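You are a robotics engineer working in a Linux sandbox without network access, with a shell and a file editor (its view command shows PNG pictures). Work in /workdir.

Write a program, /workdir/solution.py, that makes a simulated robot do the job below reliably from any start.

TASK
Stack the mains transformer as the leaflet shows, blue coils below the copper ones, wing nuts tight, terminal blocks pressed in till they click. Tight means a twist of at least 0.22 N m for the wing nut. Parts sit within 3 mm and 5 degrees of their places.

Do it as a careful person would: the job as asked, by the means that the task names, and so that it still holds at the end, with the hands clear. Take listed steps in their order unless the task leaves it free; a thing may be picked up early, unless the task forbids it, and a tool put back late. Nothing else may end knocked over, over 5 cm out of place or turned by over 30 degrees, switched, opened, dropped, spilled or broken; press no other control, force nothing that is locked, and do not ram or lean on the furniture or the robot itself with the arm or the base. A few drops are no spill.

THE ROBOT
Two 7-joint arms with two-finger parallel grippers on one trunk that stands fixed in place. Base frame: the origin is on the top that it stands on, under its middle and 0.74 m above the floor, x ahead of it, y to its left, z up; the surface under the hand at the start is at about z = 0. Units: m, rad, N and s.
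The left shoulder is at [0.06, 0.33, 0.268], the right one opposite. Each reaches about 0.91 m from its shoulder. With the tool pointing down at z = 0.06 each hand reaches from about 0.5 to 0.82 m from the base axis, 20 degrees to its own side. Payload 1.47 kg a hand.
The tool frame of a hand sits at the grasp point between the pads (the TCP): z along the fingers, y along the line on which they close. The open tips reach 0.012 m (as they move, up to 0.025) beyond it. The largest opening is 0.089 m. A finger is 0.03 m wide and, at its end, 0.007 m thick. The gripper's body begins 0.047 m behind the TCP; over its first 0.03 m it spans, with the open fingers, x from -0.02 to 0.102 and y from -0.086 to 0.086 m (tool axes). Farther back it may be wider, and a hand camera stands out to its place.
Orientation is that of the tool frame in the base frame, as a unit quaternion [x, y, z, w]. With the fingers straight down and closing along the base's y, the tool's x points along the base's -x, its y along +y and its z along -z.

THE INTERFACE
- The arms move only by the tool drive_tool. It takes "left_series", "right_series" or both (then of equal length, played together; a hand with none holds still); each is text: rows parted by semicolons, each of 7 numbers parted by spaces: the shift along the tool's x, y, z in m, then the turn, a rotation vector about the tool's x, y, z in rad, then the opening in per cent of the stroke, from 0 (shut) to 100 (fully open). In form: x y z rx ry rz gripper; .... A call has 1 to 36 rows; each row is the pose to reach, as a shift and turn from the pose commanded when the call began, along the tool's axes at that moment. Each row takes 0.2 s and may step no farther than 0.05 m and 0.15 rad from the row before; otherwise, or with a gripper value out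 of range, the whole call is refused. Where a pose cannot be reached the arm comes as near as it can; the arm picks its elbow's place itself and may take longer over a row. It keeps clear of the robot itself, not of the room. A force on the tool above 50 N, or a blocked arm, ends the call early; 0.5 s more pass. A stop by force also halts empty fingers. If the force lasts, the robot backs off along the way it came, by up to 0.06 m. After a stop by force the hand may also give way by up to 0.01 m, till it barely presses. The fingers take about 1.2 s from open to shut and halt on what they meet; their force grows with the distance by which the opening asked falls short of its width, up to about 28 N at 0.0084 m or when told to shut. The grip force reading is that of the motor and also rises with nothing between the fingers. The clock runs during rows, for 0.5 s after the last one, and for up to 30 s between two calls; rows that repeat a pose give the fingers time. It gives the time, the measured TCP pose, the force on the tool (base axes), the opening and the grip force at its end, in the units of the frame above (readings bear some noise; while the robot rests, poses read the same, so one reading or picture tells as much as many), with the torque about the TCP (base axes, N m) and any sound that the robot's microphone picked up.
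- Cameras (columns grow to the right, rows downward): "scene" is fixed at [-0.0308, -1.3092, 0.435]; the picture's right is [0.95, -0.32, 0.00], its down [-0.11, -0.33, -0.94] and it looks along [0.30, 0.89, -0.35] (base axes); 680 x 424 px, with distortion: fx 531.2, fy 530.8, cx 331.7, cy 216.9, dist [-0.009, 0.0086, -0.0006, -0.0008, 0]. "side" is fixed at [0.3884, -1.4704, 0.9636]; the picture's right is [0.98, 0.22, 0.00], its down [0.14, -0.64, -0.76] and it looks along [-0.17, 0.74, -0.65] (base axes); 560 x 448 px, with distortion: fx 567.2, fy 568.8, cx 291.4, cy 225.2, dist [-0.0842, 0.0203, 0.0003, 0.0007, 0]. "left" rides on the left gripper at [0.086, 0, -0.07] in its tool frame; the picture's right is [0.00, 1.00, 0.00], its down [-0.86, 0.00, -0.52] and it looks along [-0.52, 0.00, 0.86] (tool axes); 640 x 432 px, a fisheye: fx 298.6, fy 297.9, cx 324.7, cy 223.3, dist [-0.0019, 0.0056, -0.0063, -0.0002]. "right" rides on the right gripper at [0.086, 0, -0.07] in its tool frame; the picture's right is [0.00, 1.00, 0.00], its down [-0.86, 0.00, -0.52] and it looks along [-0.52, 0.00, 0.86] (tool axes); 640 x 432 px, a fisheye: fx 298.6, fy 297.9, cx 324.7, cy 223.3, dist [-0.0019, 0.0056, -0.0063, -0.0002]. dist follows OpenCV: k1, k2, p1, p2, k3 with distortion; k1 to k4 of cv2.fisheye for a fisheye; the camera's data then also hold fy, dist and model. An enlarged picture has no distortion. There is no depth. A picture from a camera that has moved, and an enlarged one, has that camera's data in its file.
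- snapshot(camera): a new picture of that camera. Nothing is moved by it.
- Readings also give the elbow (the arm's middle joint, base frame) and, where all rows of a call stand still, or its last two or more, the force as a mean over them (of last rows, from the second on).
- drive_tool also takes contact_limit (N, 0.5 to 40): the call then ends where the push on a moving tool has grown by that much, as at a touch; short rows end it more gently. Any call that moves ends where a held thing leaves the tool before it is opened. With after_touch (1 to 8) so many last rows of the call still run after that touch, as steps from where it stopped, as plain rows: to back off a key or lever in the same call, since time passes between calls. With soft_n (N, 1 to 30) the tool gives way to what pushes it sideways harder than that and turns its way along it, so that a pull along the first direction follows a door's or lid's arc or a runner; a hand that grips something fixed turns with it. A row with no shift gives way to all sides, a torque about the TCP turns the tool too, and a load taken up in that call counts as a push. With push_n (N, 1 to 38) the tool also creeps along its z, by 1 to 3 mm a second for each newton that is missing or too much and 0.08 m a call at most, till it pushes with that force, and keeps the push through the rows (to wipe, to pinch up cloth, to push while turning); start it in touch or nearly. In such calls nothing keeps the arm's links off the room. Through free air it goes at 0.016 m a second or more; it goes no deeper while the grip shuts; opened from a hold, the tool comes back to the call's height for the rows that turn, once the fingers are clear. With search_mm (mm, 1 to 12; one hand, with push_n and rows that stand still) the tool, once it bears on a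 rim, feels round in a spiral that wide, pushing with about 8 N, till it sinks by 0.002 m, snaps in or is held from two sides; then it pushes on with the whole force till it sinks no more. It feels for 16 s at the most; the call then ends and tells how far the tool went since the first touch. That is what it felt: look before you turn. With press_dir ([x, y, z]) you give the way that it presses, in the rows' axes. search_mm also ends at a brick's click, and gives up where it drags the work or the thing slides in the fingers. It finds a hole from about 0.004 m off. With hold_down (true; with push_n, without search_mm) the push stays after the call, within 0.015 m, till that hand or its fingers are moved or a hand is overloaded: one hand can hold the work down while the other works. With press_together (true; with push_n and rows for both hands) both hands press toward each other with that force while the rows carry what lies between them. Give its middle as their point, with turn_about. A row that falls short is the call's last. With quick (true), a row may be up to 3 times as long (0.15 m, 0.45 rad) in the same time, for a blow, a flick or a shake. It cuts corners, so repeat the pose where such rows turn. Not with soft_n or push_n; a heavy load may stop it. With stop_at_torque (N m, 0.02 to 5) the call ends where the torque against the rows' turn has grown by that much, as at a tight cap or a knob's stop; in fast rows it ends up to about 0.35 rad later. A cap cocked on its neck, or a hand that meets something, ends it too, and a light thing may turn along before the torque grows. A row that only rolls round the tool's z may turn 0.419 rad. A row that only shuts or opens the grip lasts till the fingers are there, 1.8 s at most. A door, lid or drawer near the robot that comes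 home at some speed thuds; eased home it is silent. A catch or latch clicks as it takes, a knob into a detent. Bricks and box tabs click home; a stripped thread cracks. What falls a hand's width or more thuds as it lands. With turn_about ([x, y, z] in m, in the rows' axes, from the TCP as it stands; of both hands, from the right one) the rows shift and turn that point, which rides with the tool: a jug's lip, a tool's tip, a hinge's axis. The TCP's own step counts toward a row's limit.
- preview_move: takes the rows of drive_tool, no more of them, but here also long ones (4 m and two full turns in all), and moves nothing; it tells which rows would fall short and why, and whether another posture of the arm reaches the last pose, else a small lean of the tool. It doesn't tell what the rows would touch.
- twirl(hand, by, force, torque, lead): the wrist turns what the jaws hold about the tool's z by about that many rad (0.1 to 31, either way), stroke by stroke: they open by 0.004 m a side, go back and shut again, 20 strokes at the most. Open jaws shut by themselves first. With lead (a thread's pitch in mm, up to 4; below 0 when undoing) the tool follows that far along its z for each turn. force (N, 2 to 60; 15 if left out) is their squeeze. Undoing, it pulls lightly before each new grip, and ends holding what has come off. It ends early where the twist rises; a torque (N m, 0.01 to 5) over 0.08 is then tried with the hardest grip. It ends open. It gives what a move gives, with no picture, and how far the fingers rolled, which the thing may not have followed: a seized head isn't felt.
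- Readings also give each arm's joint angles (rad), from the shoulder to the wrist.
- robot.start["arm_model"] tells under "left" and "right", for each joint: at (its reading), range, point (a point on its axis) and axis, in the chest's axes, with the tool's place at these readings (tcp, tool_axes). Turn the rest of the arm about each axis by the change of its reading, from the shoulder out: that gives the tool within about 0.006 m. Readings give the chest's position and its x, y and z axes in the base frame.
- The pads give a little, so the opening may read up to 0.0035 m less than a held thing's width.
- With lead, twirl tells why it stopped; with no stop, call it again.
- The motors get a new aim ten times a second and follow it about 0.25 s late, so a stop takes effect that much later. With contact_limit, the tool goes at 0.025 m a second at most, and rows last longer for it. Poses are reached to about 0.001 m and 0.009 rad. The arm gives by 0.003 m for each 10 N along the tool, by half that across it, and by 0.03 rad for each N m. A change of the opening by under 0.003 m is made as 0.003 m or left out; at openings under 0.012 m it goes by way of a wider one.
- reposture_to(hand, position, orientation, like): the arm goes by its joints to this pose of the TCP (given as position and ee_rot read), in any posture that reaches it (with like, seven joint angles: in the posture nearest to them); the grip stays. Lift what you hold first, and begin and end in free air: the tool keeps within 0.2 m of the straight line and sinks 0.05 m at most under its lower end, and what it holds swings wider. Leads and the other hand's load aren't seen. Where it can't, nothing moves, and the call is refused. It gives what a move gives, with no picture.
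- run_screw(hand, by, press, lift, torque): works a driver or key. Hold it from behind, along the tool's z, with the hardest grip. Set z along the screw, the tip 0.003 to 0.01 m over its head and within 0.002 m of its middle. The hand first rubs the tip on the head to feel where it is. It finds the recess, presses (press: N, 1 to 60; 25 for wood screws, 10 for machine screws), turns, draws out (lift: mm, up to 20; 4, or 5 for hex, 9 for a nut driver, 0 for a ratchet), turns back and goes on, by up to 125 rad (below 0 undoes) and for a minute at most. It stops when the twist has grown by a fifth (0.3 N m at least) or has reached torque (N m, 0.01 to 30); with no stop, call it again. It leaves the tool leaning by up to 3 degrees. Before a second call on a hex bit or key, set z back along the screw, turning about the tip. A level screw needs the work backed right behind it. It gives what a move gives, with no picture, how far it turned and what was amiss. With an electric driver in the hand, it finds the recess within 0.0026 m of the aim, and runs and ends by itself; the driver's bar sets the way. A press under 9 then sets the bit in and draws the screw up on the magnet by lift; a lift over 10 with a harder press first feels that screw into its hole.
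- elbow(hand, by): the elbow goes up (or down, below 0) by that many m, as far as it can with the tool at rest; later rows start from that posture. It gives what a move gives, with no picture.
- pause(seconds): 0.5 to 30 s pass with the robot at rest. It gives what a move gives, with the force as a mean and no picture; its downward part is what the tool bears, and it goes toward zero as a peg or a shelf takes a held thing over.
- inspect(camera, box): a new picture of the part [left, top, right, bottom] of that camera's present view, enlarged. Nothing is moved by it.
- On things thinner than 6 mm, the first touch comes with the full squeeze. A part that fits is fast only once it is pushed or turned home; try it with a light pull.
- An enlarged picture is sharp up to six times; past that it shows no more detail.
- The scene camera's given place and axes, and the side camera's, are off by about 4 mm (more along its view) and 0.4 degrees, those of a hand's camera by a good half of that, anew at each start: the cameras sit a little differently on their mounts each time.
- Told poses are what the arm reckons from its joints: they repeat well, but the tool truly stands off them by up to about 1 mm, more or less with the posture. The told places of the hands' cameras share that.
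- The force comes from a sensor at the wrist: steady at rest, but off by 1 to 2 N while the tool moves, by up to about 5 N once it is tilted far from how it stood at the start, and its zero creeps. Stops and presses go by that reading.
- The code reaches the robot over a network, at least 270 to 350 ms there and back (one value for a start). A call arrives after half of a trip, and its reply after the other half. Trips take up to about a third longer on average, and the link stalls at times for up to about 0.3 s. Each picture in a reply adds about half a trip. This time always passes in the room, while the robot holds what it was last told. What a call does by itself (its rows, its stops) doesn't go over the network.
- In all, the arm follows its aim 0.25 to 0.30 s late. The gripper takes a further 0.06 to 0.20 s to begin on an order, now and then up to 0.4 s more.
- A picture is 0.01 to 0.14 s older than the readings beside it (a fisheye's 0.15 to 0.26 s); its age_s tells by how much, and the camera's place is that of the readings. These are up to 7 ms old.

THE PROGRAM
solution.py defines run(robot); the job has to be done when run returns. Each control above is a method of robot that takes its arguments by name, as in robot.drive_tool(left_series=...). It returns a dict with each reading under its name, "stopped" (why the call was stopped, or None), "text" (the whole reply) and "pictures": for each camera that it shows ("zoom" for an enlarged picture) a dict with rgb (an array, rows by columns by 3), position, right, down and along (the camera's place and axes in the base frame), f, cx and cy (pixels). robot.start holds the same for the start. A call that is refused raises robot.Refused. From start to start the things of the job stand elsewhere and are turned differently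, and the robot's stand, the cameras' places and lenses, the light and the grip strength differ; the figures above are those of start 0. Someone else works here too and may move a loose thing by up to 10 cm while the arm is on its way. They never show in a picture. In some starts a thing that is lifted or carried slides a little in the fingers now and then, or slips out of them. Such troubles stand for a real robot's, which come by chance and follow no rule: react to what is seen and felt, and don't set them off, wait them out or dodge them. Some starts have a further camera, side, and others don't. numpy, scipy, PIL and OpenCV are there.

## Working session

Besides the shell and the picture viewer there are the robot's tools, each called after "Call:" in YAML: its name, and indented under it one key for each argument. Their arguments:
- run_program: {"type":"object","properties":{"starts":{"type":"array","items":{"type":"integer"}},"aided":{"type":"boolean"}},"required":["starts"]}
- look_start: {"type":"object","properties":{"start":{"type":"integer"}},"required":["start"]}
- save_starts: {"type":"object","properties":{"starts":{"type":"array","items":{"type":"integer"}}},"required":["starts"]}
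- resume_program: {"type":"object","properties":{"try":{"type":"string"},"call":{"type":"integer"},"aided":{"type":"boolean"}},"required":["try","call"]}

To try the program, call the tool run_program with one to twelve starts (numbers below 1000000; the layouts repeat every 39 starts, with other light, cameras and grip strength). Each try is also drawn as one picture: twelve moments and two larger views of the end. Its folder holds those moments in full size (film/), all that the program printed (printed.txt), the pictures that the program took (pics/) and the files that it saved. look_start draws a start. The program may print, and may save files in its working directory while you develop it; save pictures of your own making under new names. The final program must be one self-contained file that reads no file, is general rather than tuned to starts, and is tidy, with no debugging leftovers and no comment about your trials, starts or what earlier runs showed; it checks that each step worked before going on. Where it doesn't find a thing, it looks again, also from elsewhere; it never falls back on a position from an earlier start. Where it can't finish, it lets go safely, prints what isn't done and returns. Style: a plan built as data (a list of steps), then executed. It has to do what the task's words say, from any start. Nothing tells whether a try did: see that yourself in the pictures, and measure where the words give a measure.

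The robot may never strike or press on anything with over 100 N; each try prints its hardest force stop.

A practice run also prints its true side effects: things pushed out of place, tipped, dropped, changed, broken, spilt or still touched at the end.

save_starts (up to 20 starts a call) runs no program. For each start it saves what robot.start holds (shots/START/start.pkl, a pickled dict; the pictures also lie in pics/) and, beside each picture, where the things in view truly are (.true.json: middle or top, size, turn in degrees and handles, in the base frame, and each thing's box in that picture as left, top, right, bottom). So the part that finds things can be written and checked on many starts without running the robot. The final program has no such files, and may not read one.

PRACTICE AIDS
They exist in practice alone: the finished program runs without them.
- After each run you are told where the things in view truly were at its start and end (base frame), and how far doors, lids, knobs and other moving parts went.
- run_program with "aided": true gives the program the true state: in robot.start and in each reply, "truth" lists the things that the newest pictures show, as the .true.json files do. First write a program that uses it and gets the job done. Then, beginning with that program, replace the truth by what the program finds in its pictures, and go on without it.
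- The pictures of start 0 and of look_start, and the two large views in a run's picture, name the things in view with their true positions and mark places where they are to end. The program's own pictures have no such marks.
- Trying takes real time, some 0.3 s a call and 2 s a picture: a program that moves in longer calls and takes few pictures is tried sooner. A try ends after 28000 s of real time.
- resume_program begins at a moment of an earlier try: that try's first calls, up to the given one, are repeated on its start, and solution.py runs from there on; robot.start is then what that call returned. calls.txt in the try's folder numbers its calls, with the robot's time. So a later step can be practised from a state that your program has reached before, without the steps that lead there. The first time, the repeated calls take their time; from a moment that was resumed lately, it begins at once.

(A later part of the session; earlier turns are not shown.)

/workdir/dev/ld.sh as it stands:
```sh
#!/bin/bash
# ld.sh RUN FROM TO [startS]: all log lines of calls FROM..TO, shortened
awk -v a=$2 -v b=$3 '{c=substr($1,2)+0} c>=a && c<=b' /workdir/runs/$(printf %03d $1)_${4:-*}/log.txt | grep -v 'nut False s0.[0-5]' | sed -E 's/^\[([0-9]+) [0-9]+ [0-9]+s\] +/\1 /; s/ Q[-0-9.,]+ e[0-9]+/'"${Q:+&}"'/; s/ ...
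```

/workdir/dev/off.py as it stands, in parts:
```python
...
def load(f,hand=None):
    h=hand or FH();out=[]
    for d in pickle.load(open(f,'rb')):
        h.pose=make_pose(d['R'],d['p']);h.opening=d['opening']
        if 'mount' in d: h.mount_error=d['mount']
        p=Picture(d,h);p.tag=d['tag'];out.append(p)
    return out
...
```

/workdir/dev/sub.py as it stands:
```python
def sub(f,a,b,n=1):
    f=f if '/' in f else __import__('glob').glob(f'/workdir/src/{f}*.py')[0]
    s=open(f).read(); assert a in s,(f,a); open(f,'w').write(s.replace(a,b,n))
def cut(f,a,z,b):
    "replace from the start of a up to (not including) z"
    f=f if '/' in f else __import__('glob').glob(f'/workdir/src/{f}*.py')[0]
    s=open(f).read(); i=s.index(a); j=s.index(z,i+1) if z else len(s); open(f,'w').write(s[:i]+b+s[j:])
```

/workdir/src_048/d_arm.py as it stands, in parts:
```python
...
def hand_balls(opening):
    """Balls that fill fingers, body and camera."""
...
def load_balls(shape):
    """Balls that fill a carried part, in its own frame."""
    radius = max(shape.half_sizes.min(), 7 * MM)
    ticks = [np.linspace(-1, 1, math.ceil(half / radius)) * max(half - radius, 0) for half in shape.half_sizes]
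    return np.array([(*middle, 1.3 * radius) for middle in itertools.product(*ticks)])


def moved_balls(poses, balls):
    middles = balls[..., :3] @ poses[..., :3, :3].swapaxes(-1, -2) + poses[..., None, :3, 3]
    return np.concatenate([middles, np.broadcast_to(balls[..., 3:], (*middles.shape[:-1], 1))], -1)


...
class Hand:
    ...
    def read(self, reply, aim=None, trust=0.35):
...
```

```bash
cd /workdir; W=190 bash dev/ld.sh 48 1120 1215 start100 | head -120
```

```text
1121 . r 21  (140.9 -124.8 210.6 h109 l26) op 88.7 g0 F [0.5, -0.3, -0.3] Tz 0.03  
1124 . r 22  (140.1 -124.9 310.0 h34 l0) op 88.7 g0 F [0.6, 0.4, -0.5] Tz 0.01  
1127 . r 14  (139.7 -124.6 210.2 h-40 l-9) op 88.7 g0 F [0.8, 0.3, -0.2] Tz 0.03  
1128 LOCATE#188 terminal guess (119.1 -179.2 9.3 y-169.6 t1.7) -> (119.2 -179.9 9.2 y11.3 t0.0) slant 0 s0.73 4 views 13s None
1128 LEG terminal (119.2 -179.9 9.2 y11.3 t0.0) right w28 (118.3 -175.5 30.3 h101 l-30) -> (440.0 -70.2 30.2 h90 l-30) stop 4.0s
1130 . r 36  (112.5 -79.2 123.7 h97 l-3) op 40.3 g0 F [0.8, 0.4, -0.4] Tz 0.01  
1131 . r 6  (118.3 -175.9 100.7 h101 l-30) op 40.3 g0 F [0.6, 0.7, -0.1] Tz -0.03  
1132 measure#189 terminal True s1.09 (118.6 -179.8 9.1 y11.6 t0.0) moved [-0.59  0.15 -0.01] 0.2deg
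1132 measure#190 terminal False s0.55 (119.2 -179.9 8.2 y11.3 t0.0) moved [0. 0. 0.] 0.0deg
1132 measure#191 terminal False s0.38 (119.2 -179.9 9.2 y11.3 t0.0) moved [0. 0. 0.] 0.0deg
1132 measure#192 terminal False s0.54 (119.2 -179.9 9.2 y11.3 t0.0) moved [0. 0. 0.] 0.0deg
1132 measure#193 terminal True s0.67 (118.6 -179.6 9.1 y-168.4 t0.0) moved [-0.56  0.32 -0.01] 0.3deg
1132 measure#194 terminal True s0.73 (118.7 -180.4 9.1 y-168.5 t0.0) moved [-0.44 -0.48 -0.01] 0.2deg
1132 measure#195 terminal True s0.87 (118.6 -179.7 9.1 y-168.3 t0.0) moved [-0.58  0.18 -0.01] 0.4deg
1132 measure#196 terminal False s0.44 (119.2 -179.9 8.2 y-168.7 t0.0) moved [0. 0. 0.] 0.0deg
1133 . r 2  (117.7 -175.7 75.5 h102 l-30) op 40.3 g0 F [0.8, 0.8, -0.1] Tz -0.06  
1134 . r 15 {'cl': 3} (117.4 -175.5 34.6 h102 l-30) op 40.3 g0 F [0.8, 0.8, 0.1] Tz -0.05  
1135 . r 18 {'cl': 2} (117.4 -175.5 28.4 h102 l-30) op 40.3 g0 F [0.6, 0.6, 1.2] Tz -0.04 stop 16 (right)
1136 . r 2  (117.5 -174.9 29.1 h102 l-30) op 27.9 g26 F [0.4, 0.7, 3.4] Tz -0.05  
1137 . r 2  (117.8 -175.1 68.5 h102 l-30) op 27.9 g26 F [0.7, 0.5, -0.3] Tz -0.05  
1137 > put
1138 . elbow r  {'hand': 'right', 'by': 0.2} (117.7 -175.2 68.4 h102 l-30) op 27.9 g25 F [0.7, 0.8, -0.2] Tz -0.05  {'right hand out of reach, approached as far as the arm can': 'row 1'}
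1140 . r 31  (439.5 -69.9 63.3 h90 l-30) op 27.9 g26 F [0.6, 0.6, -0.1] Tz -0.03  
1141 LOAD#197 terminal held s1.25 [-0.09 -0.03 -0.03] [-0.04  0.33  0.03]
1142 . r 9 {'cl': 7} (440.3 -69.8 34.2 h90 l-30) op 27.9 g26 F [0.6, 0.7, -0.1] Tz -0.02  
1143 . r 8 {'cl': 3} (440.5 -69.1 29.1 h90 l-30) op 27.9 g26 F [0.5, 0.3, 0.2] Tz -0.03 stop 8 (right)
1144 . r 3 {'cl': 3} (440.5 -69.1 29.1 h90 l-30) op 27.9 g26 F [0.6, 0.2, 0.2] Tz -0.03 stop 3 (right)
1145 . r 2  (440.5 -69.1 29.1 h90 l-30) op 34.1 g0 F [0.5, 0.4, -0.1] Tz -0.03  
1146 . r 2  (439.9 -69.3 64.1 h90 l-30) op 34.1 g0 F [0.9, 0.8, 0.0] Tz -0.06  
1147 . r 2  (440.0 -69.2 63.9 h90 l-30) op 52.1 g0 F [0.6, 0.7, -0.3] Tz -0.03  
1148 measure#198 terminal True s1.05 (440.3 -74.1 9.0 y-0.2 t0.0) moved [ 0.3   0.53 -0.02] 0.2deg
1148 measure#199 terminal False s0.49 (440.0 -74.6 8.0 y0.0 t0.0) moved [0. 0. 0.] 0.0deg
1148 measure#200 terminal False s0.32 (440.0 -74.6 9.0 y0.0 t0.0) moved [0. 0. 0.] 0.0deg
1148 measure#201 terminal False s0.45 (440.0 -74.6 9.0 y0.0 t0.0) moved [0. 0. 0.] 0.0deg
1148 measure#202 terminal True s0.62 (440.3 -74.0 9.0 y179.7 t0.0) moved [ 0.28  0.62 -0.02] 0.3deg
1148 measure#203 terminal False s0.60 (440.0 -74.6 9.0 y180.0 t0.0) moved [0. 0. 0.] 0.0deg
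1148 measure#204 terminal True s0.86 (440.4 -74.1 9.0 y-179.8 t0.0) moved [ 0.38  0.49 -0.02] 0.2deg
1148 measure#205 terminal False s0.36 (440.0 -74.6 8.0 y180.0 t0.0) moved [0. 0. 0.] 0.0deg
1148 LEG terminal (440.3 -74.1 9.0 y-0.2 t0.0) right w28 (440.4 -55.0 27.2 h-90 l60) -> (304.5 -299.1 37.1 h0 l-30) stop 1.2s
1150 . r 30  (273.9 -344.1 82.2 h-0 l-30) op 52.1 g0 F [0.6, 0.0, -0.4] Tz 0.01  
1153 . r 7  (274.6 -254.0 81.7 h0 l-30) op 52.1 g0 F [0.6, 0.2, -0.5] Tz 0.03  
1154 measure#206 board True s1.06 (320.0 -299.4 -0.3 y-89.9 t0.0) moved [-1.2  -0.32 -0.33] 0.1deg
1156 . r 36  (446.7 -32.7 97.7 h-95 l33) op 40.0 g0 F [0.7, 0.7, -0.2] Tz -0.04  
1157 . r 6  (440.4 -55.6 97.5 h-90 l60) op 40.0 g0 F [1.5, 0.8, -0.1] Tz -0.18  
1158 measure#207 terminal True s0.75 (440.6 -75.1 9.0 y-0.4 t0.0) moved [ 0.33 -0.97 -0.  ] 0.2deg
1158 measure#208 terminal False s0.33 (440.3 -74.1 8.0 y-0.2 t0.0) moved [0. 0. 0.] 0.0deg
1158 measure#209 terminal False s0.42 (440.3 -74.1 9.0 y-0.2 t0.0) moved [0. 0. 0.] 0.0deg
1158 measure#210 terminal True s0.66 (440.6 -74.3 9.0 y-0.0 t0.0) moved [ 0.33 -0.19 -0.  ] 0.1deg
1158 measure#211 terminal True s0.61 (440.6 -75.1 9.0 y179.8 t0.0) moved [ 0.34 -0.97 -0.  ] 0.1deg
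1158 measure#212 terminal True s0.61 (440.7 -75.4 9.0 y176.6 t0.0) moved [ 0.4  -1.32 -0.  ] 3.2deg
1158 measure#213 terminal True s0.64 (440.6 -75.0 9.0 y179.6 t0.0) moved [ 0.33 -0.89 -0.  ] 0.2deg
1158 measure#214 terminal False s0.38 (440.3 -74.1 8.0 y179.8 t0.0) moved [0. 0. 0.] 0.0deg
1158 measure#215 terminal True s0.75 (440.6 -75.1 9.0 y-0.4 t0.0) moved [ 0.33 -0.97 -0.  ] 0.2deg
1158 measure#216 terminal False s0.33 (440.3 -74.1 8.0 y-0.2 t0.0) moved [0. 0. 0.] 0.0deg
1158 measure#217 terminal False s0.42 (440.3 -74.1 9.0 y-0.2 t0.0) moved [0. 0. 0.] 0.0deg
1158 measure#218 terminal True s0.66 (440.6 -74.3 9.0 y-0.0 t0.0) moved [ 0.33 -0.19 -0.  ] 0.1deg
1158 measure#219 terminal True s0.61 (440.6 -75.1 9.0 y179.8 t0.0) moved [ 0.34 -0.97 -0.  ] 0.1deg
1158 measure#220 terminal True s0.61 (440.7 -75.4 9.0 y176.6 t0.0) moved [ 0.4  -1.32 -0.  ] 3.2deg
1158 measure#221 terminal True s0.64 (440.6 -75.0 9.0 y179.6 t0.0) moved [ 0.33 -0.89 -0.  ] 0.2deg
1158 measure#222 terminal False s0.38 (440.3 -74.1 8.0 y179.8 t0.0) moved [0. 0. 0.] 0.0deg
1159 . r 2  (440.3 -56.2 71.8 h-90 l60) op 40.0 g0 F [1.2, 0.8, 0.3] Tz -0.14  
1160 . r 15 {'cl': 3} (440.8 -56.0 30.7 h-90 l60) op 40.0 g0 F [1.3, 0.9, 0.1] Tz -0.16  
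1161 . r 5 {'cl': 2} (440.8 -55.8 27.4 h-90 l60) op 40.0 g0 F [1.2, 0.9, 0.1] Tz -0.14  
1162 . r 2  (440.9 -55.8 27.5 h-90 l60) op 27.9 g26 F [1.0, 1.0, 0.3] Tz -0.11  
1163 . r 2  (441.0 -55.8 66.7 h-90 l60) op 27.9 g26 F [1.2, 0.8, 0.1] Tz -0.14  
1163 > put
1165 . r 36  (353.6 -287.9 110.4 h2 l-20) op 27.9 g26 F [0.7, -0.2, -0.7] Tz 0.0  
1166 . r 6  (304.4 -300.3 56.1 h0 l-30) op 27.9 g26 F [0.7, -0.2, -0.5] Tz 0.01  
1167 LOAD#223 terminal held s1.03 [-0.44 -0.37 -0.44] [ 0.03  0.02 -0.03]
1168 measure#224 board True s1.04 (319.9 -299.3 -0.4 y-89.9 t0.0) moved [-0.1   0.03 -0.38] 0.0deg
1169 . r 19 {'cl': 6} (303.4 -299.2 39.1 h0 l-30) op 27.9 g25 F [1.0, -0.2, -0.1] Tz 0.0  
1170 . r 6 {'cl': 3} (303.4 -299.3 39.1 h0 l-30) op 27.9 g26 F [0.7, -0.1, -0.1] Tz 0.01 stop 3 (right)
1171 . r 6 {'cl': 3} (303.4 -299.3 39.1 h0 l-30) op 27.9 g26 F [0.8, -0.1, -0.1] Tz 0.01 stop 3 (right)
1172 . r 2  (303.5 -299.4 39.0 h0 l-30) op 34.1 g0 F [0.9, -0.2, -0.3] Tz -0.01  
1173 . r 2  (303.5 -300.0 81.3 h0 l-30) op 34.1 g0 F [0.7, -0.3, -0.7] Tz -0.02  
1174 . r 2  (303.5 -299.9 81.3 h0 l-30) op 52.1 g0 F [0.6, -0.1, -0.6] Tz 0.0  
1175 measure#225 terminal True s1.19 (282.9 -299.4 17.6 y90.3 t0.0) moved [-2.03  0.06  0.01] 0.2deg
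1175 measure#226 terminal False s0.52 (284.9 -299.4 18.6 y90.1 t0.0) moved [0. 0. 0.] 0.0deg
1175 measure#227 terminal False s0.42 (284.9 -299.4 18.6 y90.1 t0.0) moved [0. 0. 0.] 0.0deg
1175 measure#228 terminal False s0.58 (284.9 -299.4 18.6 y90.1 t0.0) moved [0. 0. 0.] 0.0deg
1175 measure#229 terminal True s0.61 (284.7 -299.4 18.6 y-89.4 t0.0) moved [-0.25  0.05 -0.01] 0.5deg
1175 measure#230 terminal True s0.65 (285.4 -299.5 18.6 y-89.7 t0.0) moved [ 0.44 -0.05 -0.01] 0.2deg
1175 measure#231 terminal True s0.95 (282.9 -299.3 17.6 y-89.8 t0.0) moved [-2.08  0.06  0.01] 0.1deg
1175 measure#232 terminal False s0.34 (284.9 -299.4 18.6 y-89.9 t0.0) moved [0. 0. 0.] 0.0deg
1175 LEG terminal (282.9 -299.4 17.6 y90.3 t0.0) left w18 (282.9 -299.4 36.9 h-90 l-0) -> (332.4 -74.7 161.5 h-88 l0) last 0.2s
1177 . r 22  (183.4 -646.0 360.5 h-69 l0) op 52.1 g0 F [0.2, 0.4, -0.7] Tz 0.01  
1178 . elbow l  {'hand': 'left', 'by': 0.2} (183.9 647.7 358.6 h68 l0) op 88.3 g0 F [-0.2, -0.5, 0.2] Tz 0.0  {'left hand out of reach, approached as far as the arm can': 'row 1'}
1180 . l 36  (285.6 -46.3 205.9 h-88 l0) op 88.3 g0 F [-0.3, -0.1, 0.6] Tz 0.0  
1183 . l 6  (376.2 -43.4 206.9 h-88 l0) op 88.3 g0 F [-0.7, -0.7, 0.3] Tz 0.0  
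1184 measure#233 bar True s1.06 (333.1 -96.2 131.6 y92.0 t0.1) moved [-0.15 -0.44  0.55] 0.1deg
1186 . l 17  (335.4 -201.2 160.4 h-89 l-0) op 30.1 g0 F [-0.5, 0.1, 1.9] Tz 0.0 stop 10 (left): the force on the tool passed its limit at 50 N (the readings are from after the stop {'stops s
1187 . l 1  (348.0 -171.6 182.0 h-89 l0) op 30.1 g0 F [-0.5, -0.5, 0.3] Tz 0.0  {'stops so far': '1, the hardest at 50 N'}
1187 TROUBLE in swing : the left arm met something on its way
1187 LEG terminal (282.9 -299.4 17.6 y90.3 t0.0) left w28 (282.9 -299.4 35.7 h0 l-0) -> (332.4 -75.2 161.6 h2 l0) last 0.2s
1189 . l 17  (304.2 -121.1 206.4 h2 l-0) op 30.1 g0 F [-0.4, -0.3, 0.5] Tz 0.0  {'stops so far': '1, the hardest at 50 N'}
1192 . l 6  (300.3 -31.2 207.3 h2 l0) op 30.1 g0 F [-0.3, -0.6, 0.2] Tz 0.0  {'stops so far': '1, the hardest at 50 N'}
1193 measure#234 bar True s1.05 (332.9 -96.7 131.6 y92.9 t0.1) moved [-0.17 -0.53  0.61] 0.9deg
1195 . l 20  (283.1 -300.0 105.5 h0 l-0) op 40.0 g0 F [-0.7, -0.3, 0.4] Tz 0.01  {'stops so far': '1, the hardest at 50 N'}
1196 measure#235 terminal True s1.19 (282.3 -299.6 17.6 y90.5 t0.0) moved [-0.57 -0.24  0.01] 0.1deg
1196 measure#236 terminal False s0.48 (282.9 -299.4 18.6 y90.3 t0.0) moved [0. 0. 0.] 0.0deg
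1196 measure#237 terminal False s0.48 (282.9 -299.4 18.6 y90.3 t0.0) moved [0. 0. 0.] 0.0deg
1196 measure#238 terminal False s0.54 (282.9 -299.4 18.6 y90.3 t0.0) moved [0. 0. 0.] 0.0deg
1196 measure#239 terminal True s0.73 (282.9 -299.6 18.6 y-89.5 t0.0) moved [-0.05 -0.25 -0.  ] 0.2deg
1196 measure#240 terminal False s0.57 (282.9 -299.4 18.6 y-89.7 t0.0) moved [0. 0. 0.] 0.0deg
1196 measure#241 terminal True s0.98 (282.4 -299.6 17.6 y-89.5 t0.0) moved [-0.56 -0.25  0.01] 0.1deg
1196 measure#242 terminal False s0.44 (282.9 -299.4 18.6 y-89.7 t0.0) moved [0. 0. 0.] 0.0deg
1197 . l 2  (282.6 -299.4 79.9 h0 l-0) op 40.0 g0 F [-0.4, -0.8, 0.2] Tz 0.01  {'stops so far': '1, the hardest at 50 N'}
1198 . l 15 {'cl': 3} (282.6 -299.7 39.9 h0 l-0) op 40.0 g0 F [-0.3, -0.6, 0.3] Tz 0.0  {'stops so far': '1, the hardest at 50 N'}
1199 . l 6 {'cl': 2} (282.7 -299.8 35.6 h0 l-0) op 40.0 g0 F [-0.3, -0.6, 0.4] Tz 0.01  {'stops so far': '1, the hardest at 50 N'}
1200 . l 2  (282.7 -299.9 36.0 h0 l0) op 27.9 g26 F [-0.4, -0.2, 0.6] Tz 0.01  {'stops so far': '1, the hardest at 50 N'}
1201 . l 2  (282.3 -299.2 75.5 h0 l0) op 27.9 g26 F [-0.5, -0.5, 0.2] Tz 0.0  {'stops so far': '1, the hardest at 50 N'}
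1203 . l 16  (332.1 -75.5 181.1 h3 l-0) op 27.9 g26 F [-0.7, -0.5, 0.2] Tz 0.0  {'stops so far': '1, the hardest at 50 N'}
1204 LOAD#243 terminal held s1.05 [0.23 0.49 0.18] [ 0.19  0.35 -0.08]
1205 measure#244 bar True s1.03 (332.9 -96.9 131.4 y92.9 t0.2) moved [ 0.01 -0.18  0.45] 0.2deg
1206 . l 25 {'cl': 2} (332.4 -75.6 167.2 h3 l-0) op 27.9 g26 F [-0.8, -0.4, 0.7] Tz 0.0 stop 21 (left)
1207 . l 3 {'push_n': 26, 'search_mm': 4} (330.9 -76.1 161.5 h3 l0) op 27.9 g26 F [-0.5, -1.2, 0.7] Tz -0.03 stop 3 (left): it sank and bears again, or is held from two sides; the commanded 
1208 . l 2  (330.9 -76.1 161.5 h3 l0) op 34.1 g0 F [0.0, -0.5, 0.3] Tz 0.01  {'stops so far': '1, the hardest at 50 N'}
1209 . l 2  (330.7 -75.8 203.8 h3 l0) op 34.1 g0 F [-0.3, -0.4, 0.0] Tz 0.0  {'stops so far': '1, the hardest at 50 N'}
1210 . l 2  (330.7 -75.8 203.6 h3 l0) op 52.1 g0 F [-0.4, -0.4, 0.1] Tz 0.0  {'stops so far': '1, the hardest at 50 N'}
1210 LEG terminal (392.0 -505.6 9.0 y-69.7 t0.0) right w28 (374.1 -512.2 27.2 h20 l60) -> (373.2 -299.2 36.6 h0 l-30) stop 5.8s
```

```bash
cd /workdir; sed -n 140,314p src/d_arm.py; sed -n 222,262p src/g_worker.py
```

```text
    """Evenly spaced poses after start up to end."""
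    twist = to_twist(inverse(start) @ end)
    count = max(1, math.ceil(np.linalg.norm(twist[:3]) / shift_step - 1e-6),
                math.ceil(np.linalg.norm(twist[3:]) / turn_step - 1e-6))
    return [start @ from_twist(twist * k / count) for k in range(1, count + 1)]


class Hand:
    """One arm with its gripper and camera.

    Rows count from the commanded pose, which the robot does not tell and reaches with some
    scatter. It is kept as aim: the sum of the rows, drawn toward the readings.
    """

    def __init__(self, robot, name):
        self.robot, self.name = robot, name
        start = robot.start
        self.arm = Arm(start["arm_model"][name], make_pose(np.transpose(start["chest axes"]), start["chest position"]))
        self.mount_error, self.calibrated = np.eye(4), False
        self.load, self.heard = None, ""
        self.gripped = self.in_hand = np.eye(4)     # the load in the tool frame: as gripped, as last seen
        self.read(start)
        self.asked, self.empty = self.opening, EMPTY    # the opening asked for, and that under which the load is gone
        self.lens = Picture(start["pictures"][name], self)

    def read(self, reply, aim=None, trust=0.35):
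        self.pose = make_pose(Rotation.from_quat(reply[self.name + "_ee_rot"]).as_matrix(),
                              reply[self.name + "_position"])
        self.aim = self.pose if aim is None else aim @ from_twist(trust * to_twist(inverse(aim) @ self.pose))
        self.opening = reply[self.name + "_opening"]
        self.joints = np.array(reply[self.name + "_joint angles"])
        self.force = np.array(reply[self.name + "_ft_force"])
        self.torque = np.array(reply[self.name + "_wrist_torque"])
        self.heard += str(reply.get("heard", ""))
        if self.load:
            self.load.pose = self.pose @ self.in_hand

    @property
    def clicked(self):
        """Whether a push fit has been heard to go home, and not to come out again."""
        return max(self.heard.rfind("snap"), self.heard.rfind("click")) > self.heard.rfind("pop")

    def series(self, poses):
        share = float(np.clip(100 * self.asked / STROKE, 0, 100))
        rows = np.array([to_twist(inverse(self.aim) @ pose) for pose in poses])
        for before, row in zip(rows, rows[1:]):
            if np.linalg.norm(row[3:] - before[3:]) > math.pi:
                row[3:] -= 2 * math.pi * unit(row[3:])
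        return {self.name + "_series": ";".join(" ".join(f"{v:.5f}" for v in (*row, share)) for row in rows)}

    def drive(self, rows, trust=0.35, **options):
        """Plays the poses as rows, and tells why the robot stopped early, if it did."""
        reply = self.robot.drive_tool(**self.series(rows), **options)
        short = any("out of reach" in key for key in reply)
        self.read(reply, None if short or reply["stopped"] or "push_n" in options else rows[-1], trust)
        self.check_load(reply)
        if short:
            raise OutOfReach(f"the {self.name} arm fell short")
        return reply["stopped"]

    def check_load(self, reply):
        if self.load and self.opening < self.empty:
            raise Lost(f"the {self.load.kind} slipped from the fingers")
        if self.load and "left the tool" in str(reply["stopped"]):
            for _ in range(2):
                self.set_fingers(self.asked)
            raise Blocked(f"the {self.load.kind} has shifted in the fingers")

    def reposture(self, pose):
        """Goes by the joints to a plain posture at the pose, and tells whether the robot would."""
        try:
            reply = self.robot.reposture_to(hand=self.name, position=pose[:3, 3].tolist(),
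                                            orientation=Rotation.from_matrix(pose[:3, :3]).as_quat().tolist(),
                                            like=self.arm.solve(pose[None])[0][0].tolist())
        except self.robot.Refused:
            return False
        self.read(reply)
        self.check_load(reply)
        return True

    def follow(self, poses):
        """Moves through free air along the poses."""
        rows = [row for a, b in zip([self.aim, *poses], poses) for row in between(a, b)]
        while rows:
            rows = between(self.aim, rows[0])[:-1] + rows + rows[-1:] * (len(rows) < ROWS_A_CALL)
            way = [self.aim, *rows[:ROWS_A_CALL]]
            if self.drive(way[1:], 0.35 if len(rows) < 5 else 0.8):
                reached = np.argmin([np.linalg.norm(row - self.pose) for row in way])
                self.drive(between(self.aim, way[max(reached - 2, 0)]))
                raise Blocked(f"the {self.name} arm met something on its way")
            rows = rows[ROWS_A_CALL:]

    def lower(self, pose, limit, step, way=UP):
        """Comes straight down to the pose until the push grows by limit; tells how far short of it that was."""
        height = (self.aim - pose)[:3, 3] @ way
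        top = raised(pose, height, way)
        rows = between(self.aim, top, 1 * MM, 0.02) + between(top, pose, max(step, height / 24))
        stopped = self.drive(rows[-ROWS_A_CALL:], 0.1, contact_limit=limit)
        if "blocked" in str(stopped):
            self.follow([raised(self.aim, 15 * MM, way)])
            raise Blocked(f"the {self.name} arm met something on its way down")
        short = (self.pose - pose)[:3, 3] @ way
        if stopped and gap_between(self.pose, raised(pose, short, way)) < 1.5 * MM:
            self.aim = raised(pose, short, way)
        return short

    def sink(self, pose, limit, step):
        """Lowers again after each touch, for as long as that gains ground."""
        before, short = np.inf, self.lower(pose, limit, step)
        while 1.5 * MM < short < before - 0.6 * MM:
            before, short = short, self.lower(pose, limit, step)
        return short

    def rise(self, height):
        self.follow([raised(self.aim, height)])

    def lift_elbow(self, drift=0.7):
        """Long moves let the elbow drift to one side, where it hangs low and the joints soon reach their stops."""
        if abs(self.joints[2]) > drift:
            with contextlib.suppress(self.robot.Refused):
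                self.read(self.robot.elbow(hand=self.name, by=0.2), self.aim, 0.0)

    def roll(self, axis, angle, step, descent=0.0, **options):
        """Turns clockwise about the upright through the point axis, sinking by descent."""
        shares = np.linspace(0, 1, 1 + min(math.ceil(abs(angle) / step), ROWS_A_CALL))[1:]
        return self.drive([shift(*axis[:2], -descent * share) @ turn(Z, -angle * share) @ shift(*-axis[:2]) @ self.aim
                           for share in shares], **options)

    def arc_to(self, end, bulge):
        """Poses that swing the wrist round the arm's base. For a wide turn the tool hangs straight
        on the way, since turning it while it leans can wind the wrist up against its stops."""
        ends = np.array([tool_pose(pose[:3, 3], heading_of(pose), lean_of(pose)) for pose in (self.pose, end)])
        first, last = polar(ends @ shift(z=-WRIST), self.arm.base)
        first[2], last[2] = ends[:, 2, 3]
        if abs(first[3]) > 2 and first[3] * self.arm.hand_side * self.joints[6] < 0:
            first[3] -= math.copysign(2 * math.pi, first[3])
        corners = np.array([first[3:], (first[3], 0), (last[3], 0), last[3:]])
        corners = corners if abs(last - first)[3] > 0.7 else corners[[0, -1]]
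        turned = np.cumsum(np.r_[0, abs(np.diff(corners, axis=0)).max(1) + 1e-6])
        change = abs(last - first)
        shares = np.linspace(0, 1, 2 + int(max(change[0] / 0.03, change[1] * max(first[0], last[0]) / 0.03,
                                               turned[-1] / 0.12)))
        places = first + shares[:, None] * (last - first)
        places[:, 0] += bulge * np.sin(math.pi * shares) ** 0.5
        places[:, 3:] = np.transpose([np.interp(shares * turned[-1], turned, column) for column in corners.T])
        poses = np.array([from_polar(place, self.arm.base) for place in places]) @ shift(z=WRIST)
        poses[:, 2, 3] = places[:, 2]
        return np.array([poses[0], *(pose for pair in zip(poses, poses[1:]) for pose in between(*pair, 0.032))])

    def would_reach(self, poses):
        poses = poses[::-1][::1 + len(poses) // ROWS_A_CALL][::-1]
        return "fall short" not in self.robot.preview_move(**self.series(poses))["text"]

    def set_fingers(self, opening):
        self.asked = min(opening, STROKE)
        self.drive([self.aim] * 2, 0.0)

    def snapshot(self):
        return Picture(self.robot.snapshot(camera=self.name)["pictures"][self.name], self)

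    def zoom(self, point, size):
        """An enlarged picture that spans size at the point."""
        point = to_world(self.lens.tool @ inverse(self.pose), point)
        height, width = self.lens.image.shape[:2]
        half = int(np.clip(size / 2 / self.lens.pixel_size(point), 45, 170))
        column, row = np.clip(self.lens.project(point), half, (width - half, height - half)).astype(int).tolist()
        box_asked = [column - half, row - half, column + half, row + half]
        return Picture(self.robot.inspect(camera=self.name, box=box_asked)["pictures"]["zoom"], self)

    def balls(self):
        """Balls round the hand and what it carries, in the tool frame."""
        own = hand_balls(max(self.opening, self.asked))
        return np.vstack([own, moved_balls(self.in_hand, load_balls(self.load.shape))]) if self.load else own


        best.sure = True
        self.bench.things.append(best)
        return best

    def find_again(self, thing):
        self.bench.things.remove(thing)
        return self.seek(thing.kind, thing.pose)

    def measure_load(self, hand):
        """Fits the load in the fingers, and tells whether it is seen there."""
        thing, gripped = hand.load, hand.pose @ hand.gripped
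        picture = hand.zoom(gripped[:3, 3], 2 * thing.shape.radius + 0.02)
        pose, score, slid = fit_load(thing.shape, gripped, picture, self.bench.besides(thing))
        if score > SEEN_SUPPORT:
            thing.pose, hand.in_hand = pose, inverse(hand.pose) @ pose
            hand.gripped = hand.in_hand if slid else hand.gripped
        return score > SEEN_SUPPORT

    def measure_holder(self, holder, pictures, widest=15 * MM):
        """Fits what a part goes onto. It stands level, but each arm sees it a little differently."""
        fitted, before = self.bench.fitted, holder.pose
        level = fitted[holder].pose[2, 3] if holder in fitted else 0.0
        holder.pose = shift(*before[:2, 3], level) @ turn(Z, math.atan2(before[1, 0], before[0, 0]))
        if not any(self.measure(holder, pictures, STANDING, (span, span, 0, 0, 0, 6 * span), least)
                   for span, least in ((3.6 * MM, SEEN_SUPPORT), (widest, KNOWN_SUPPORT))):
            raise Moved(f"the {holder.kind} is not seen where it was")
        for thing, seat in fitted.items():
            if seat.holder is holder:
                thing.pose = holder.pose @ inverse(before) @ thing.pose

    # ---- taking and putting

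    def take(self, leg):
        thing, hand, width, planned, way = leg.thing, leg.hand, leg.grip.width, leg.start, way_up(leg.start)
        hand.asked = width + 2 * FINGER_ROOM
        self.travel(hand, raised(planned, LOOK_HEIGHT, way), [raised(planned, LOOK_HEIGHT / 2, way), planned])
        if not self.look_at(hand, thing):
            raise Lost(f"the {thing.kind} is not where it was")
        grasp = leg.start
        if gap_between(grasp, planned) > 7 * MM or angle_between(grasp, planned) > 0.12:
            raise Replan(f"the {thing.kind} lies a little differently")
```

```bash
cd /workdir; python3 - <<'E'
exec(open('/workdir/dev/sub.py').read())
cut('d','''        """Balls round the hand and what it carries''',None,'''        """Balls round the hand and its load, or else round the fingers as they will be; in the tool frame."""
        more = moved_balls(self.in_hand, load_balls(self.load.shape)) if self.load else hand_balls(self.asked)
        return np.vstack([hand_balls(self.opening), more])


''')
E
tail -8 src/d_arm.py; grep -n "washer" runs/048_start30/log.txt | grep -v "measure#" | cut -c1-190 | head -40
```

```text
        return Picture(self.robot.inspect(camera=self.name, box=box_asked)["pictures"]["zoom"], self)

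    def balls(self):
        """Balls round the hand and its load, or else round the fingers as they will be; in the tool frame."""
        more = moved_balls(self.in_hand, load_balls(self.load.shape)) if self.load else hand_balls(self.asked)
        return np.vstack([hand_balls(self.opening), more])


33:[50 121 314s] FIND washer ['(231.7 -459.6 19.5 y-0.0 t0.0) 1.10', '(226.1 -339.8 19.5 y-0.0 t0.0) 1.07']
325:[393 874 861s] LEG washer (226.1 -339.8 19.5 y-0.0 t0.0) left w24 (222.7 -341.8 43.5 h30 l-15) -> (307.9 -71.4 160.5 h-56 l-15) last 4.3s
337:[410 909 880s]   LOAD#64 washer held s0.81 [0.16 0.12 0.17] [-0.01  0.44  0.  ]
347:[419 925 905s] LEG washer (231.7 -459.6 19.5 y-0.0 t0.0) right w24 (228.3 -457.6 43.5 h-30 l-15) -> (319.9 -237.4 160.7 h20 l-15) last 0.6s
361:[439 966 925s]   LOAD#69 washer SLID s0.89 [ 0.65 -0.31  1.79] [-0.03 -0.49  0.01]
364:[442 969 929s]   LOAD#71 washer held s0.94 [-0.15  0.21 -0.17] [ 0.07 -0.31 -0.02]
398:[480 1033 1027s]   LOAD#74 washer held s0.93 [-0.21  0.19 -0.23] [ 0.05 -0.45 -0.01]
430:[512 1091 1119s]   LOAD#76 washer held s1.02 [-0.39  0.31 -0.38] [ 0.11 -0.54 -0.03]
438:[519 1102 1126s] LEG washer (441.7 -192.9 1.5 y90.0 t0.0) left w24 (441.7 -192.9 26.0 h-60 l-0) -> (323.2 -236.1 160.4 h-71 l0) last 0.8s
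452:[539 1144 1147s]   LOAD#80 washer held s1.02 [ 0.01  0.03 -0.01] [-0. -0.  0.]
```

```bash
cd /workdir; cat runs/04[78]_start*/printed.txt | sort | uniq -c | sort -rn | head -50; grep -h -o "the hardest at [0-9]* N" runs/04[78]_start*/log.txt | sort | uniq -c; grep -l "the hardest" runs/04[3-8]_start*/log.txt
```

```text
     45 the terminal lies a little differently; trying again
     28 the left arm finds no way there; trying again
     22 the right arm finds no way there; trying again
      9 the fingers did not close on the nut; trying again
      8 the spacer slipped from the fingers; looking for it
      8 the nut lies a little differently; trying again
      4 the nut slipped from the fingers; looking for it
      4 the nut is not where it was; looking for it
      3 the right arm met something on its way; trying again
      3 the fingers did not close on the spacer; trying again
      2 the washer does not fit onto the core; trying again
      2 the terminal slipped from the fingers; looking for it
      2 the spacer is not seen in the fingers; trying again
      2 the right arm fell short; trying again
      2 the nut is not seen where it was put; looking for it
      2 the bar stops short of its seat; trying again
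      2 the bar slipped from the fingers; looking for it
      1 the washer lies a little differently; trying again
      1 the spacer stops short of its seat; trying again
      1 the sleeve slipped from the fingers; looking for it
      1 the left arm met something on its way; trying again
      1 the fingers did not close on the copper coil; trying again
      1 the copper coil stops short of its seat; trying again
      1 the copper coil slipped from the fingers; looking for it
      1 the copper coil is not where it was; looking for it
      1 the blue coil stops short of its seat; trying again
      1 the blue coil slipped from the fingers; looking for it
      1 Stopped: no hand can reach the blue coil's place. Not done: blue coil, blue coil, spacer, spacer, copper coil, copper coil, yoke, sleeve, sleeve, bar, washer, washer, nut, nut, tightening the nuts, terminal, terminal.
      1 Stopped: a nut is nowhere to be seen. Not done: nut, tightening the nuts, terminal, terminal.
   1063 the hardest at 50 N
runs/044_start24/log.txt
runs/047_start61/log.txt
runs/048_start100/log.txt
```

```bash
cd /workdir; W=170 bash dev/ld.sh 48 425 545 start30 | head -130 | awk 'NR<=40 || NR>=84'; grep -n "met something" runs/04[78]_start*/log.txt | cut -c1-160
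```

```text
427 . r 6  (276.1 -204.7 210.4 h20 l-15) op 39.4 g0 F [-0.1, -0.4, 0.0] Tz 0.0  
428 measure#67 core True s0.81 (317.5 -155.8 -0.3 y94.4 t0.1) moved [ 0.42 -0.53 -0.34] 0.2deg
430 . r 15  (227.6 -458.0 113.5 h-30 l-15) op 35.9 g0 F [-0.1, -0.2, -0.1] Tz 0.0  
431 measure#68 washer True s1.01 (236.2 -460.5 19.5 y0.0 t0.0) moved [ 4.52 -0.93 -0.  ] 0.0deg
432 . r 2  (233.5 -458.4 88.7 h-30 l-15) op 35.9 g0 F [-0.1, -0.2, 0.0] Tz 0.0  
433 . r 15 {'cl': 3} (233.0 -458.1 47.8 h-30 l-15) op 35.9 g0 F [0.1, -0.3, 0.1] Tz 0.0  
434 . r 18 {'cl': 2} (232.8 -458.1 39.8 h-30 l-15) op 35.9 g0 F [0.0, -0.4, 0.0] Tz -0.01  
435 . r 2  (232.6 -458.1 40.3 h-29 l-15) op 21.8 g25 F [-1.1, 0.1, 2.0] Tz 0.12  
436 . r 2  (232.5 -458.2 79.9 h-30 l-15) op 21.8 g25 F [-0.1, -0.2, -0.2] Tz -0.01  
438 . r 14  (319.4 -237.8 184.4 h19 l-15) op 21.8 g25 F [0.0, -0.4, 0.0] Tz 0.01  
439 LOAD#69 washer SLID s0.89 [ 0.65 -0.31  1.79] [-0.03 -0.49  0.01]
440 measure#70 core True s0.83 (317.7 -155.5 -0.6 y94.4 t0.2) moved [ 0.14  0.29 -0.59] 0.2deg
441 . r 2  (319.2 -237.6 185.2 h19 l-15) op 21.8 g25 F [0.0, -0.1, -0.1] Tz 0.01  
442 LOAD#71 washer held s0.94 [-0.15  0.21 -0.17] [ 0.07 -0.31 -0.02]
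443 measure#72 core True s0.84 (317.7 -155.7 -0.5 y94.4 t0.2) moved [ 0.01 -0.2  -0.47] 0.2deg
444 . r 19 {'cl': 6} (319.5 -237.7 172.1 h19 l-14) op 21.8 g25 F [-0.3, -0.3, 0.6] Tz 0.0 stop 18 (right)
445 . r 6 {'cl': 6} (319.8 -237.6 172.1 h19 l-14) op 21.8 g24 F [-0.1, -0.3, 0.3] Tz 0.0 stop 5 (right)
446 . r 2  (320.7 -237.1 175.7 h19 l-14) op 21.8 g25 F [-0.1, -0.3, -0.2] Tz 0.0  
447 . r 10 {'cl': 6} (320.4 -237.3 172.1 h19 l-14) op 21.8 g25 F [-0.2, -0.3, 0.5] Tz 0.0 stop 9 (right)
448 . r 6 {'cl': 6} (320.6 -237.3 172.1 h19 l-14) op 21.8 g26 F [0.0, -0.4, 0.3] Tz 0.0 stop 6 (right)
449 . r 2  (318.4 -237.7 175.5 h19 l-14) op 21.8 g25 F [0.0, -0.3, -0.2] Tz 0.01  
450 . r 9 {'cl': 6} (318.6 -237.5 172.0 h19 l-14) op 21.8 g25 F [-0.3, -0.3, 0.3] Tz 0.0 stop 8 (right)
451 . r 6 {'cl': 6} (318.7 -237.5 172.0 h19 l-14) op 21.8 g25 F [0.1, -0.3, 0.1] Tz 0.0 stop 6 (right)
452 . r 2  (319.2 -236.9 175.6 h19 l-14) op 21.8 g25 F [-0.1, -0.5, -0.1] Tz 0.0  
453 . r 9 {'cl': 6} (319.3 -236.0 172.0 h19 l-15) op 21.8 g25 F [-0.2, -0.3, 0.5] Tz 0.0 stop 8 (right)
454 . r 6 {'cl': 6} (318.9 -236.2 172.0 h19 l-15) op 21.8 g25 F [-0.1, -0.3, 0.1] Tz 0.0 stop 6 (right)
455 . r 2  (318.8 -238.5 175.0 h19 l-15) op 21.8 g25 F [-0.1, -0.2, -0.1] Tz -0.01  
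456 . r 9 {'cl': 6} (318.9 -238.5 171.9 h19 l-14) op 21.8 g25 F [-0.4, -0.3, 0.6] Tz 0.0 stop 8 (right)
457 . r 6 {'cl': 6} (319.2 -238.4 171.9 h19 l-14) op 21.8 g25 F [-0.1, -0.3, 0.4] Tz 0.0 stop 5 (right)
458 . r 2  (320.4 -236.8 176.3 h19 l-14) op 21.8 g24 F [-0.2, -0.3, -0.3] Tz 0.0  
459 . r 10 {'cl': 6} (320.6 -236.2 171.9 h19 l-14) op 21.8 g25 F [-0.3, -0.4, 0.4] Tz 0.01 stop 9 (right)
460 . r 6 {'cl': 6} (320.8 -236.1 171.9 h19 l-14) op 21.8 g25 F [-0.1, -0.3, 0.2] Tz 0.01 stop 5 (right)
461 . r 2  (317.8 -236.1 175.3 h19 l-14) op 21.8 g25 F [-0.1, -0.6, -0.2] Tz -0.01  
462 . r 9 {'cl': 6} (317.7 -236.3 172.0 h19 l-14) op 21.8 g25 F [-0.3, -0.4, 0.4] Tz 0.0 stop 8 (right)
463 . r 6 {'cl': 6} (318.2 -236.2 172.0 h19 l-14) op 21.8 g25 F [-0.4, -0.5, 0.4] Tz 0.0 stop 5 (right)
464 . r 2  (318.5 -238.8 175.6 h19 l-14) op 21.8 g25 F [-0.2, -0.2, -0.2] Tz 0.0  
465 . r 9 {'cl': 6} (317.7 -238.4 171.2 h19 l-14) op 21.8 g25 F [-0.7, -0.1, 0.5] Tz 0.0 stop 9 (right)
466 . r 5 {'cl': 6} (317.5 -238.4 170.9 h19 l-14) op 21.8 g25 F [-0.6, -0.2, -0.3] Tz 0.0 stop 5 (right)
467 . r 2  (320.5 -238.9 175.8 h19 l-14) op 21.8 g24 F [-0.2, -0.3, -0.2] Tz 0.0  
468 . r 10 {'cl': 6} (320.7 -238.8 172.0 h19 l-14) op 21.8 g25 F [-0.3, -0.4, 0.3] Tz 0.02 stop 9 (right)
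516 . r 2  (437.6 -199.0 27.9 h60 l-14) op 30.0 g0 F [-0.3, -0.1, 0.1] Tz 0.02  
517 . r 2  (437.7 -198.6 63.3 h60 l-14) op 30.0 g0 F [-0.4, -0.2, -0.1] Tz 0.02  
518 . r 2  (437.7 -198.5 63.3 h60 l-14) op 48.0 g0 F [-0.3, -0.2, -0.1] Tz 0.01  
519 measure#77 washer True s1.03 (441.7 -192.9 1.5 y90.0 t0.0) moved [ 1.73  2.66 -0.  ] 0.0deg
519 LEG washer (441.7 -192.9 1.5 y90.0 t0.0) left w24 (441.7 -192.9 26.0 h-60 l-0) -> (323.2 -236.1 160.4 h-71 l0) last 0.8s
521 . r 28  (183.4 -647.0 359.5 h-69 l-0) op 48.0 g0 F [-0.1, -0.1, -0.1] Tz 0.01  
523 . l 36  (504.9 53.4 255.2 h-33 l0) op 48.4 g0 F [-0.1, 0.7, -0.5] Tz 0.02  
524 . l 15  (269.0 -222.5 211.7 h-71 l0) op 48.4 g0 F [0.3, 0.8, -0.3] Tz 0.02  
527 . l 7  (355.9 -192.3 210.7 h-71 l-0) op 48.4 g0 F [-0.1, 0.7, -0.3] Tz 0.01  
528 measure#78 core True s0.73 (317.3 -155.8 -0.5 y94.0 t0.2) moved [-0.16 -0.18 -0.5 ] 0.4deg
530 . l 9  (441.5 -193.2 96.1 h-60 l0) op 36.3 g0 F [0.1, 0.6, -0.3] Tz 0.01  
531 measure#79 washer True s0.95 (440.9 -192.6 1.5 y90.0 t0.0) moved [-0.85  0.28 -0.  ] 0.0deg
532 . l 2  (440.4 -192.8 70.8 h-60 l0) op 35.9 g0 F [0.2, 0.6, -0.4] Tz 0.02  
533 . l 15 {'cl': 3} (441.2 -192.5 29.8 h-60 l0) op 36.3 g0 F [0.0, 0.8, -0.3] Tz 0.02  
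534 . l 17 {'cl': 2} (441.2 -192.4 24.7 h-60 l0) op 35.9 g0 F [0.2, 0.5, 0.2] Tz 0.02 stop 13 (left)
535 . l 2  (441.4 -192.7 25.5 h-60 l0) op 23.8 g28 F [0.8, 1.0, 1.4] Tz 0.02  
536 . l 2  (441.0 -192.4 64.9 h-60 l0) op 23.8 g28 F [0.2, 0.6, -0.5] Tz 0.02  
538 . l 13  (323.0 -237.3 186.3 h-71 l0) op 23.8 g27 F [0.2, 0.7, -0.5] Tz 0.01  
539 LOAD#80 washer held s1.02 [ 0.01  0.03 -0.01] [-0. -0.  0.]
540 measure#81 core True s0.74 (317.1 -156.0 -0.3 y94.0 t0.2) moved [-0.2  -0.19 -0.29] 0.2deg
541 . l 19 {'cl': 6} (323.3 -236.8 169.8 h-71 l0) op 23.8 g28 F [0.1, 0.7, -0.3] Tz 0.02  
542 . l 3 {'cl': 7} (323.1 -236.8 165.5 h-71 l0) op 23.8 g28 F [0.1, 0.9, -0.4] Tz 0.01  
543 . l 8 {'cl': 3} (323.3 -236.8 160.7 h-71 l0) op 23.8 g28 F [0.2, 0.8, 0.4] Tz 0.01 stop 8 (left)
544 . l 3 {'cl': 3} (323.3 -236.8 160.7 h-71 l0) op 23.8 g28 F [-0.1, 0.9, 0.3] Tz 0.02 stop 3 (left)
545 . l 2  (323.3 -236.8 160.6 h-71 l0) op 29.6 g0 F [0.1, 0.7, -0.3] Tz 0.01  
runs/047_start61/log.txt:1420:[1872 5120 3829s] TROUBLE in drag : the right arm met something on its way
runs/047_start61/log.txt:1426:[1876 5132 3840s] TROUBLE in drag : the right arm met something on its way
runs/047_start82/log.txt:500:[606 1424 1110s] TROUBLE in swing : the right arm met something on its way
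runs/048_start100/log.txt:1104:[1187 2807 2511s] TROUBLE in swing : the left arm met something on its way
runs/048_start121/log.txt:460:[540 1359 1223s] TROUBLE in swing : the right arm met something on its way
runs/048_start121/log.txt:1041:[1178 2664 2294s] TROUBLE in swing : the left arm met something on its way
```

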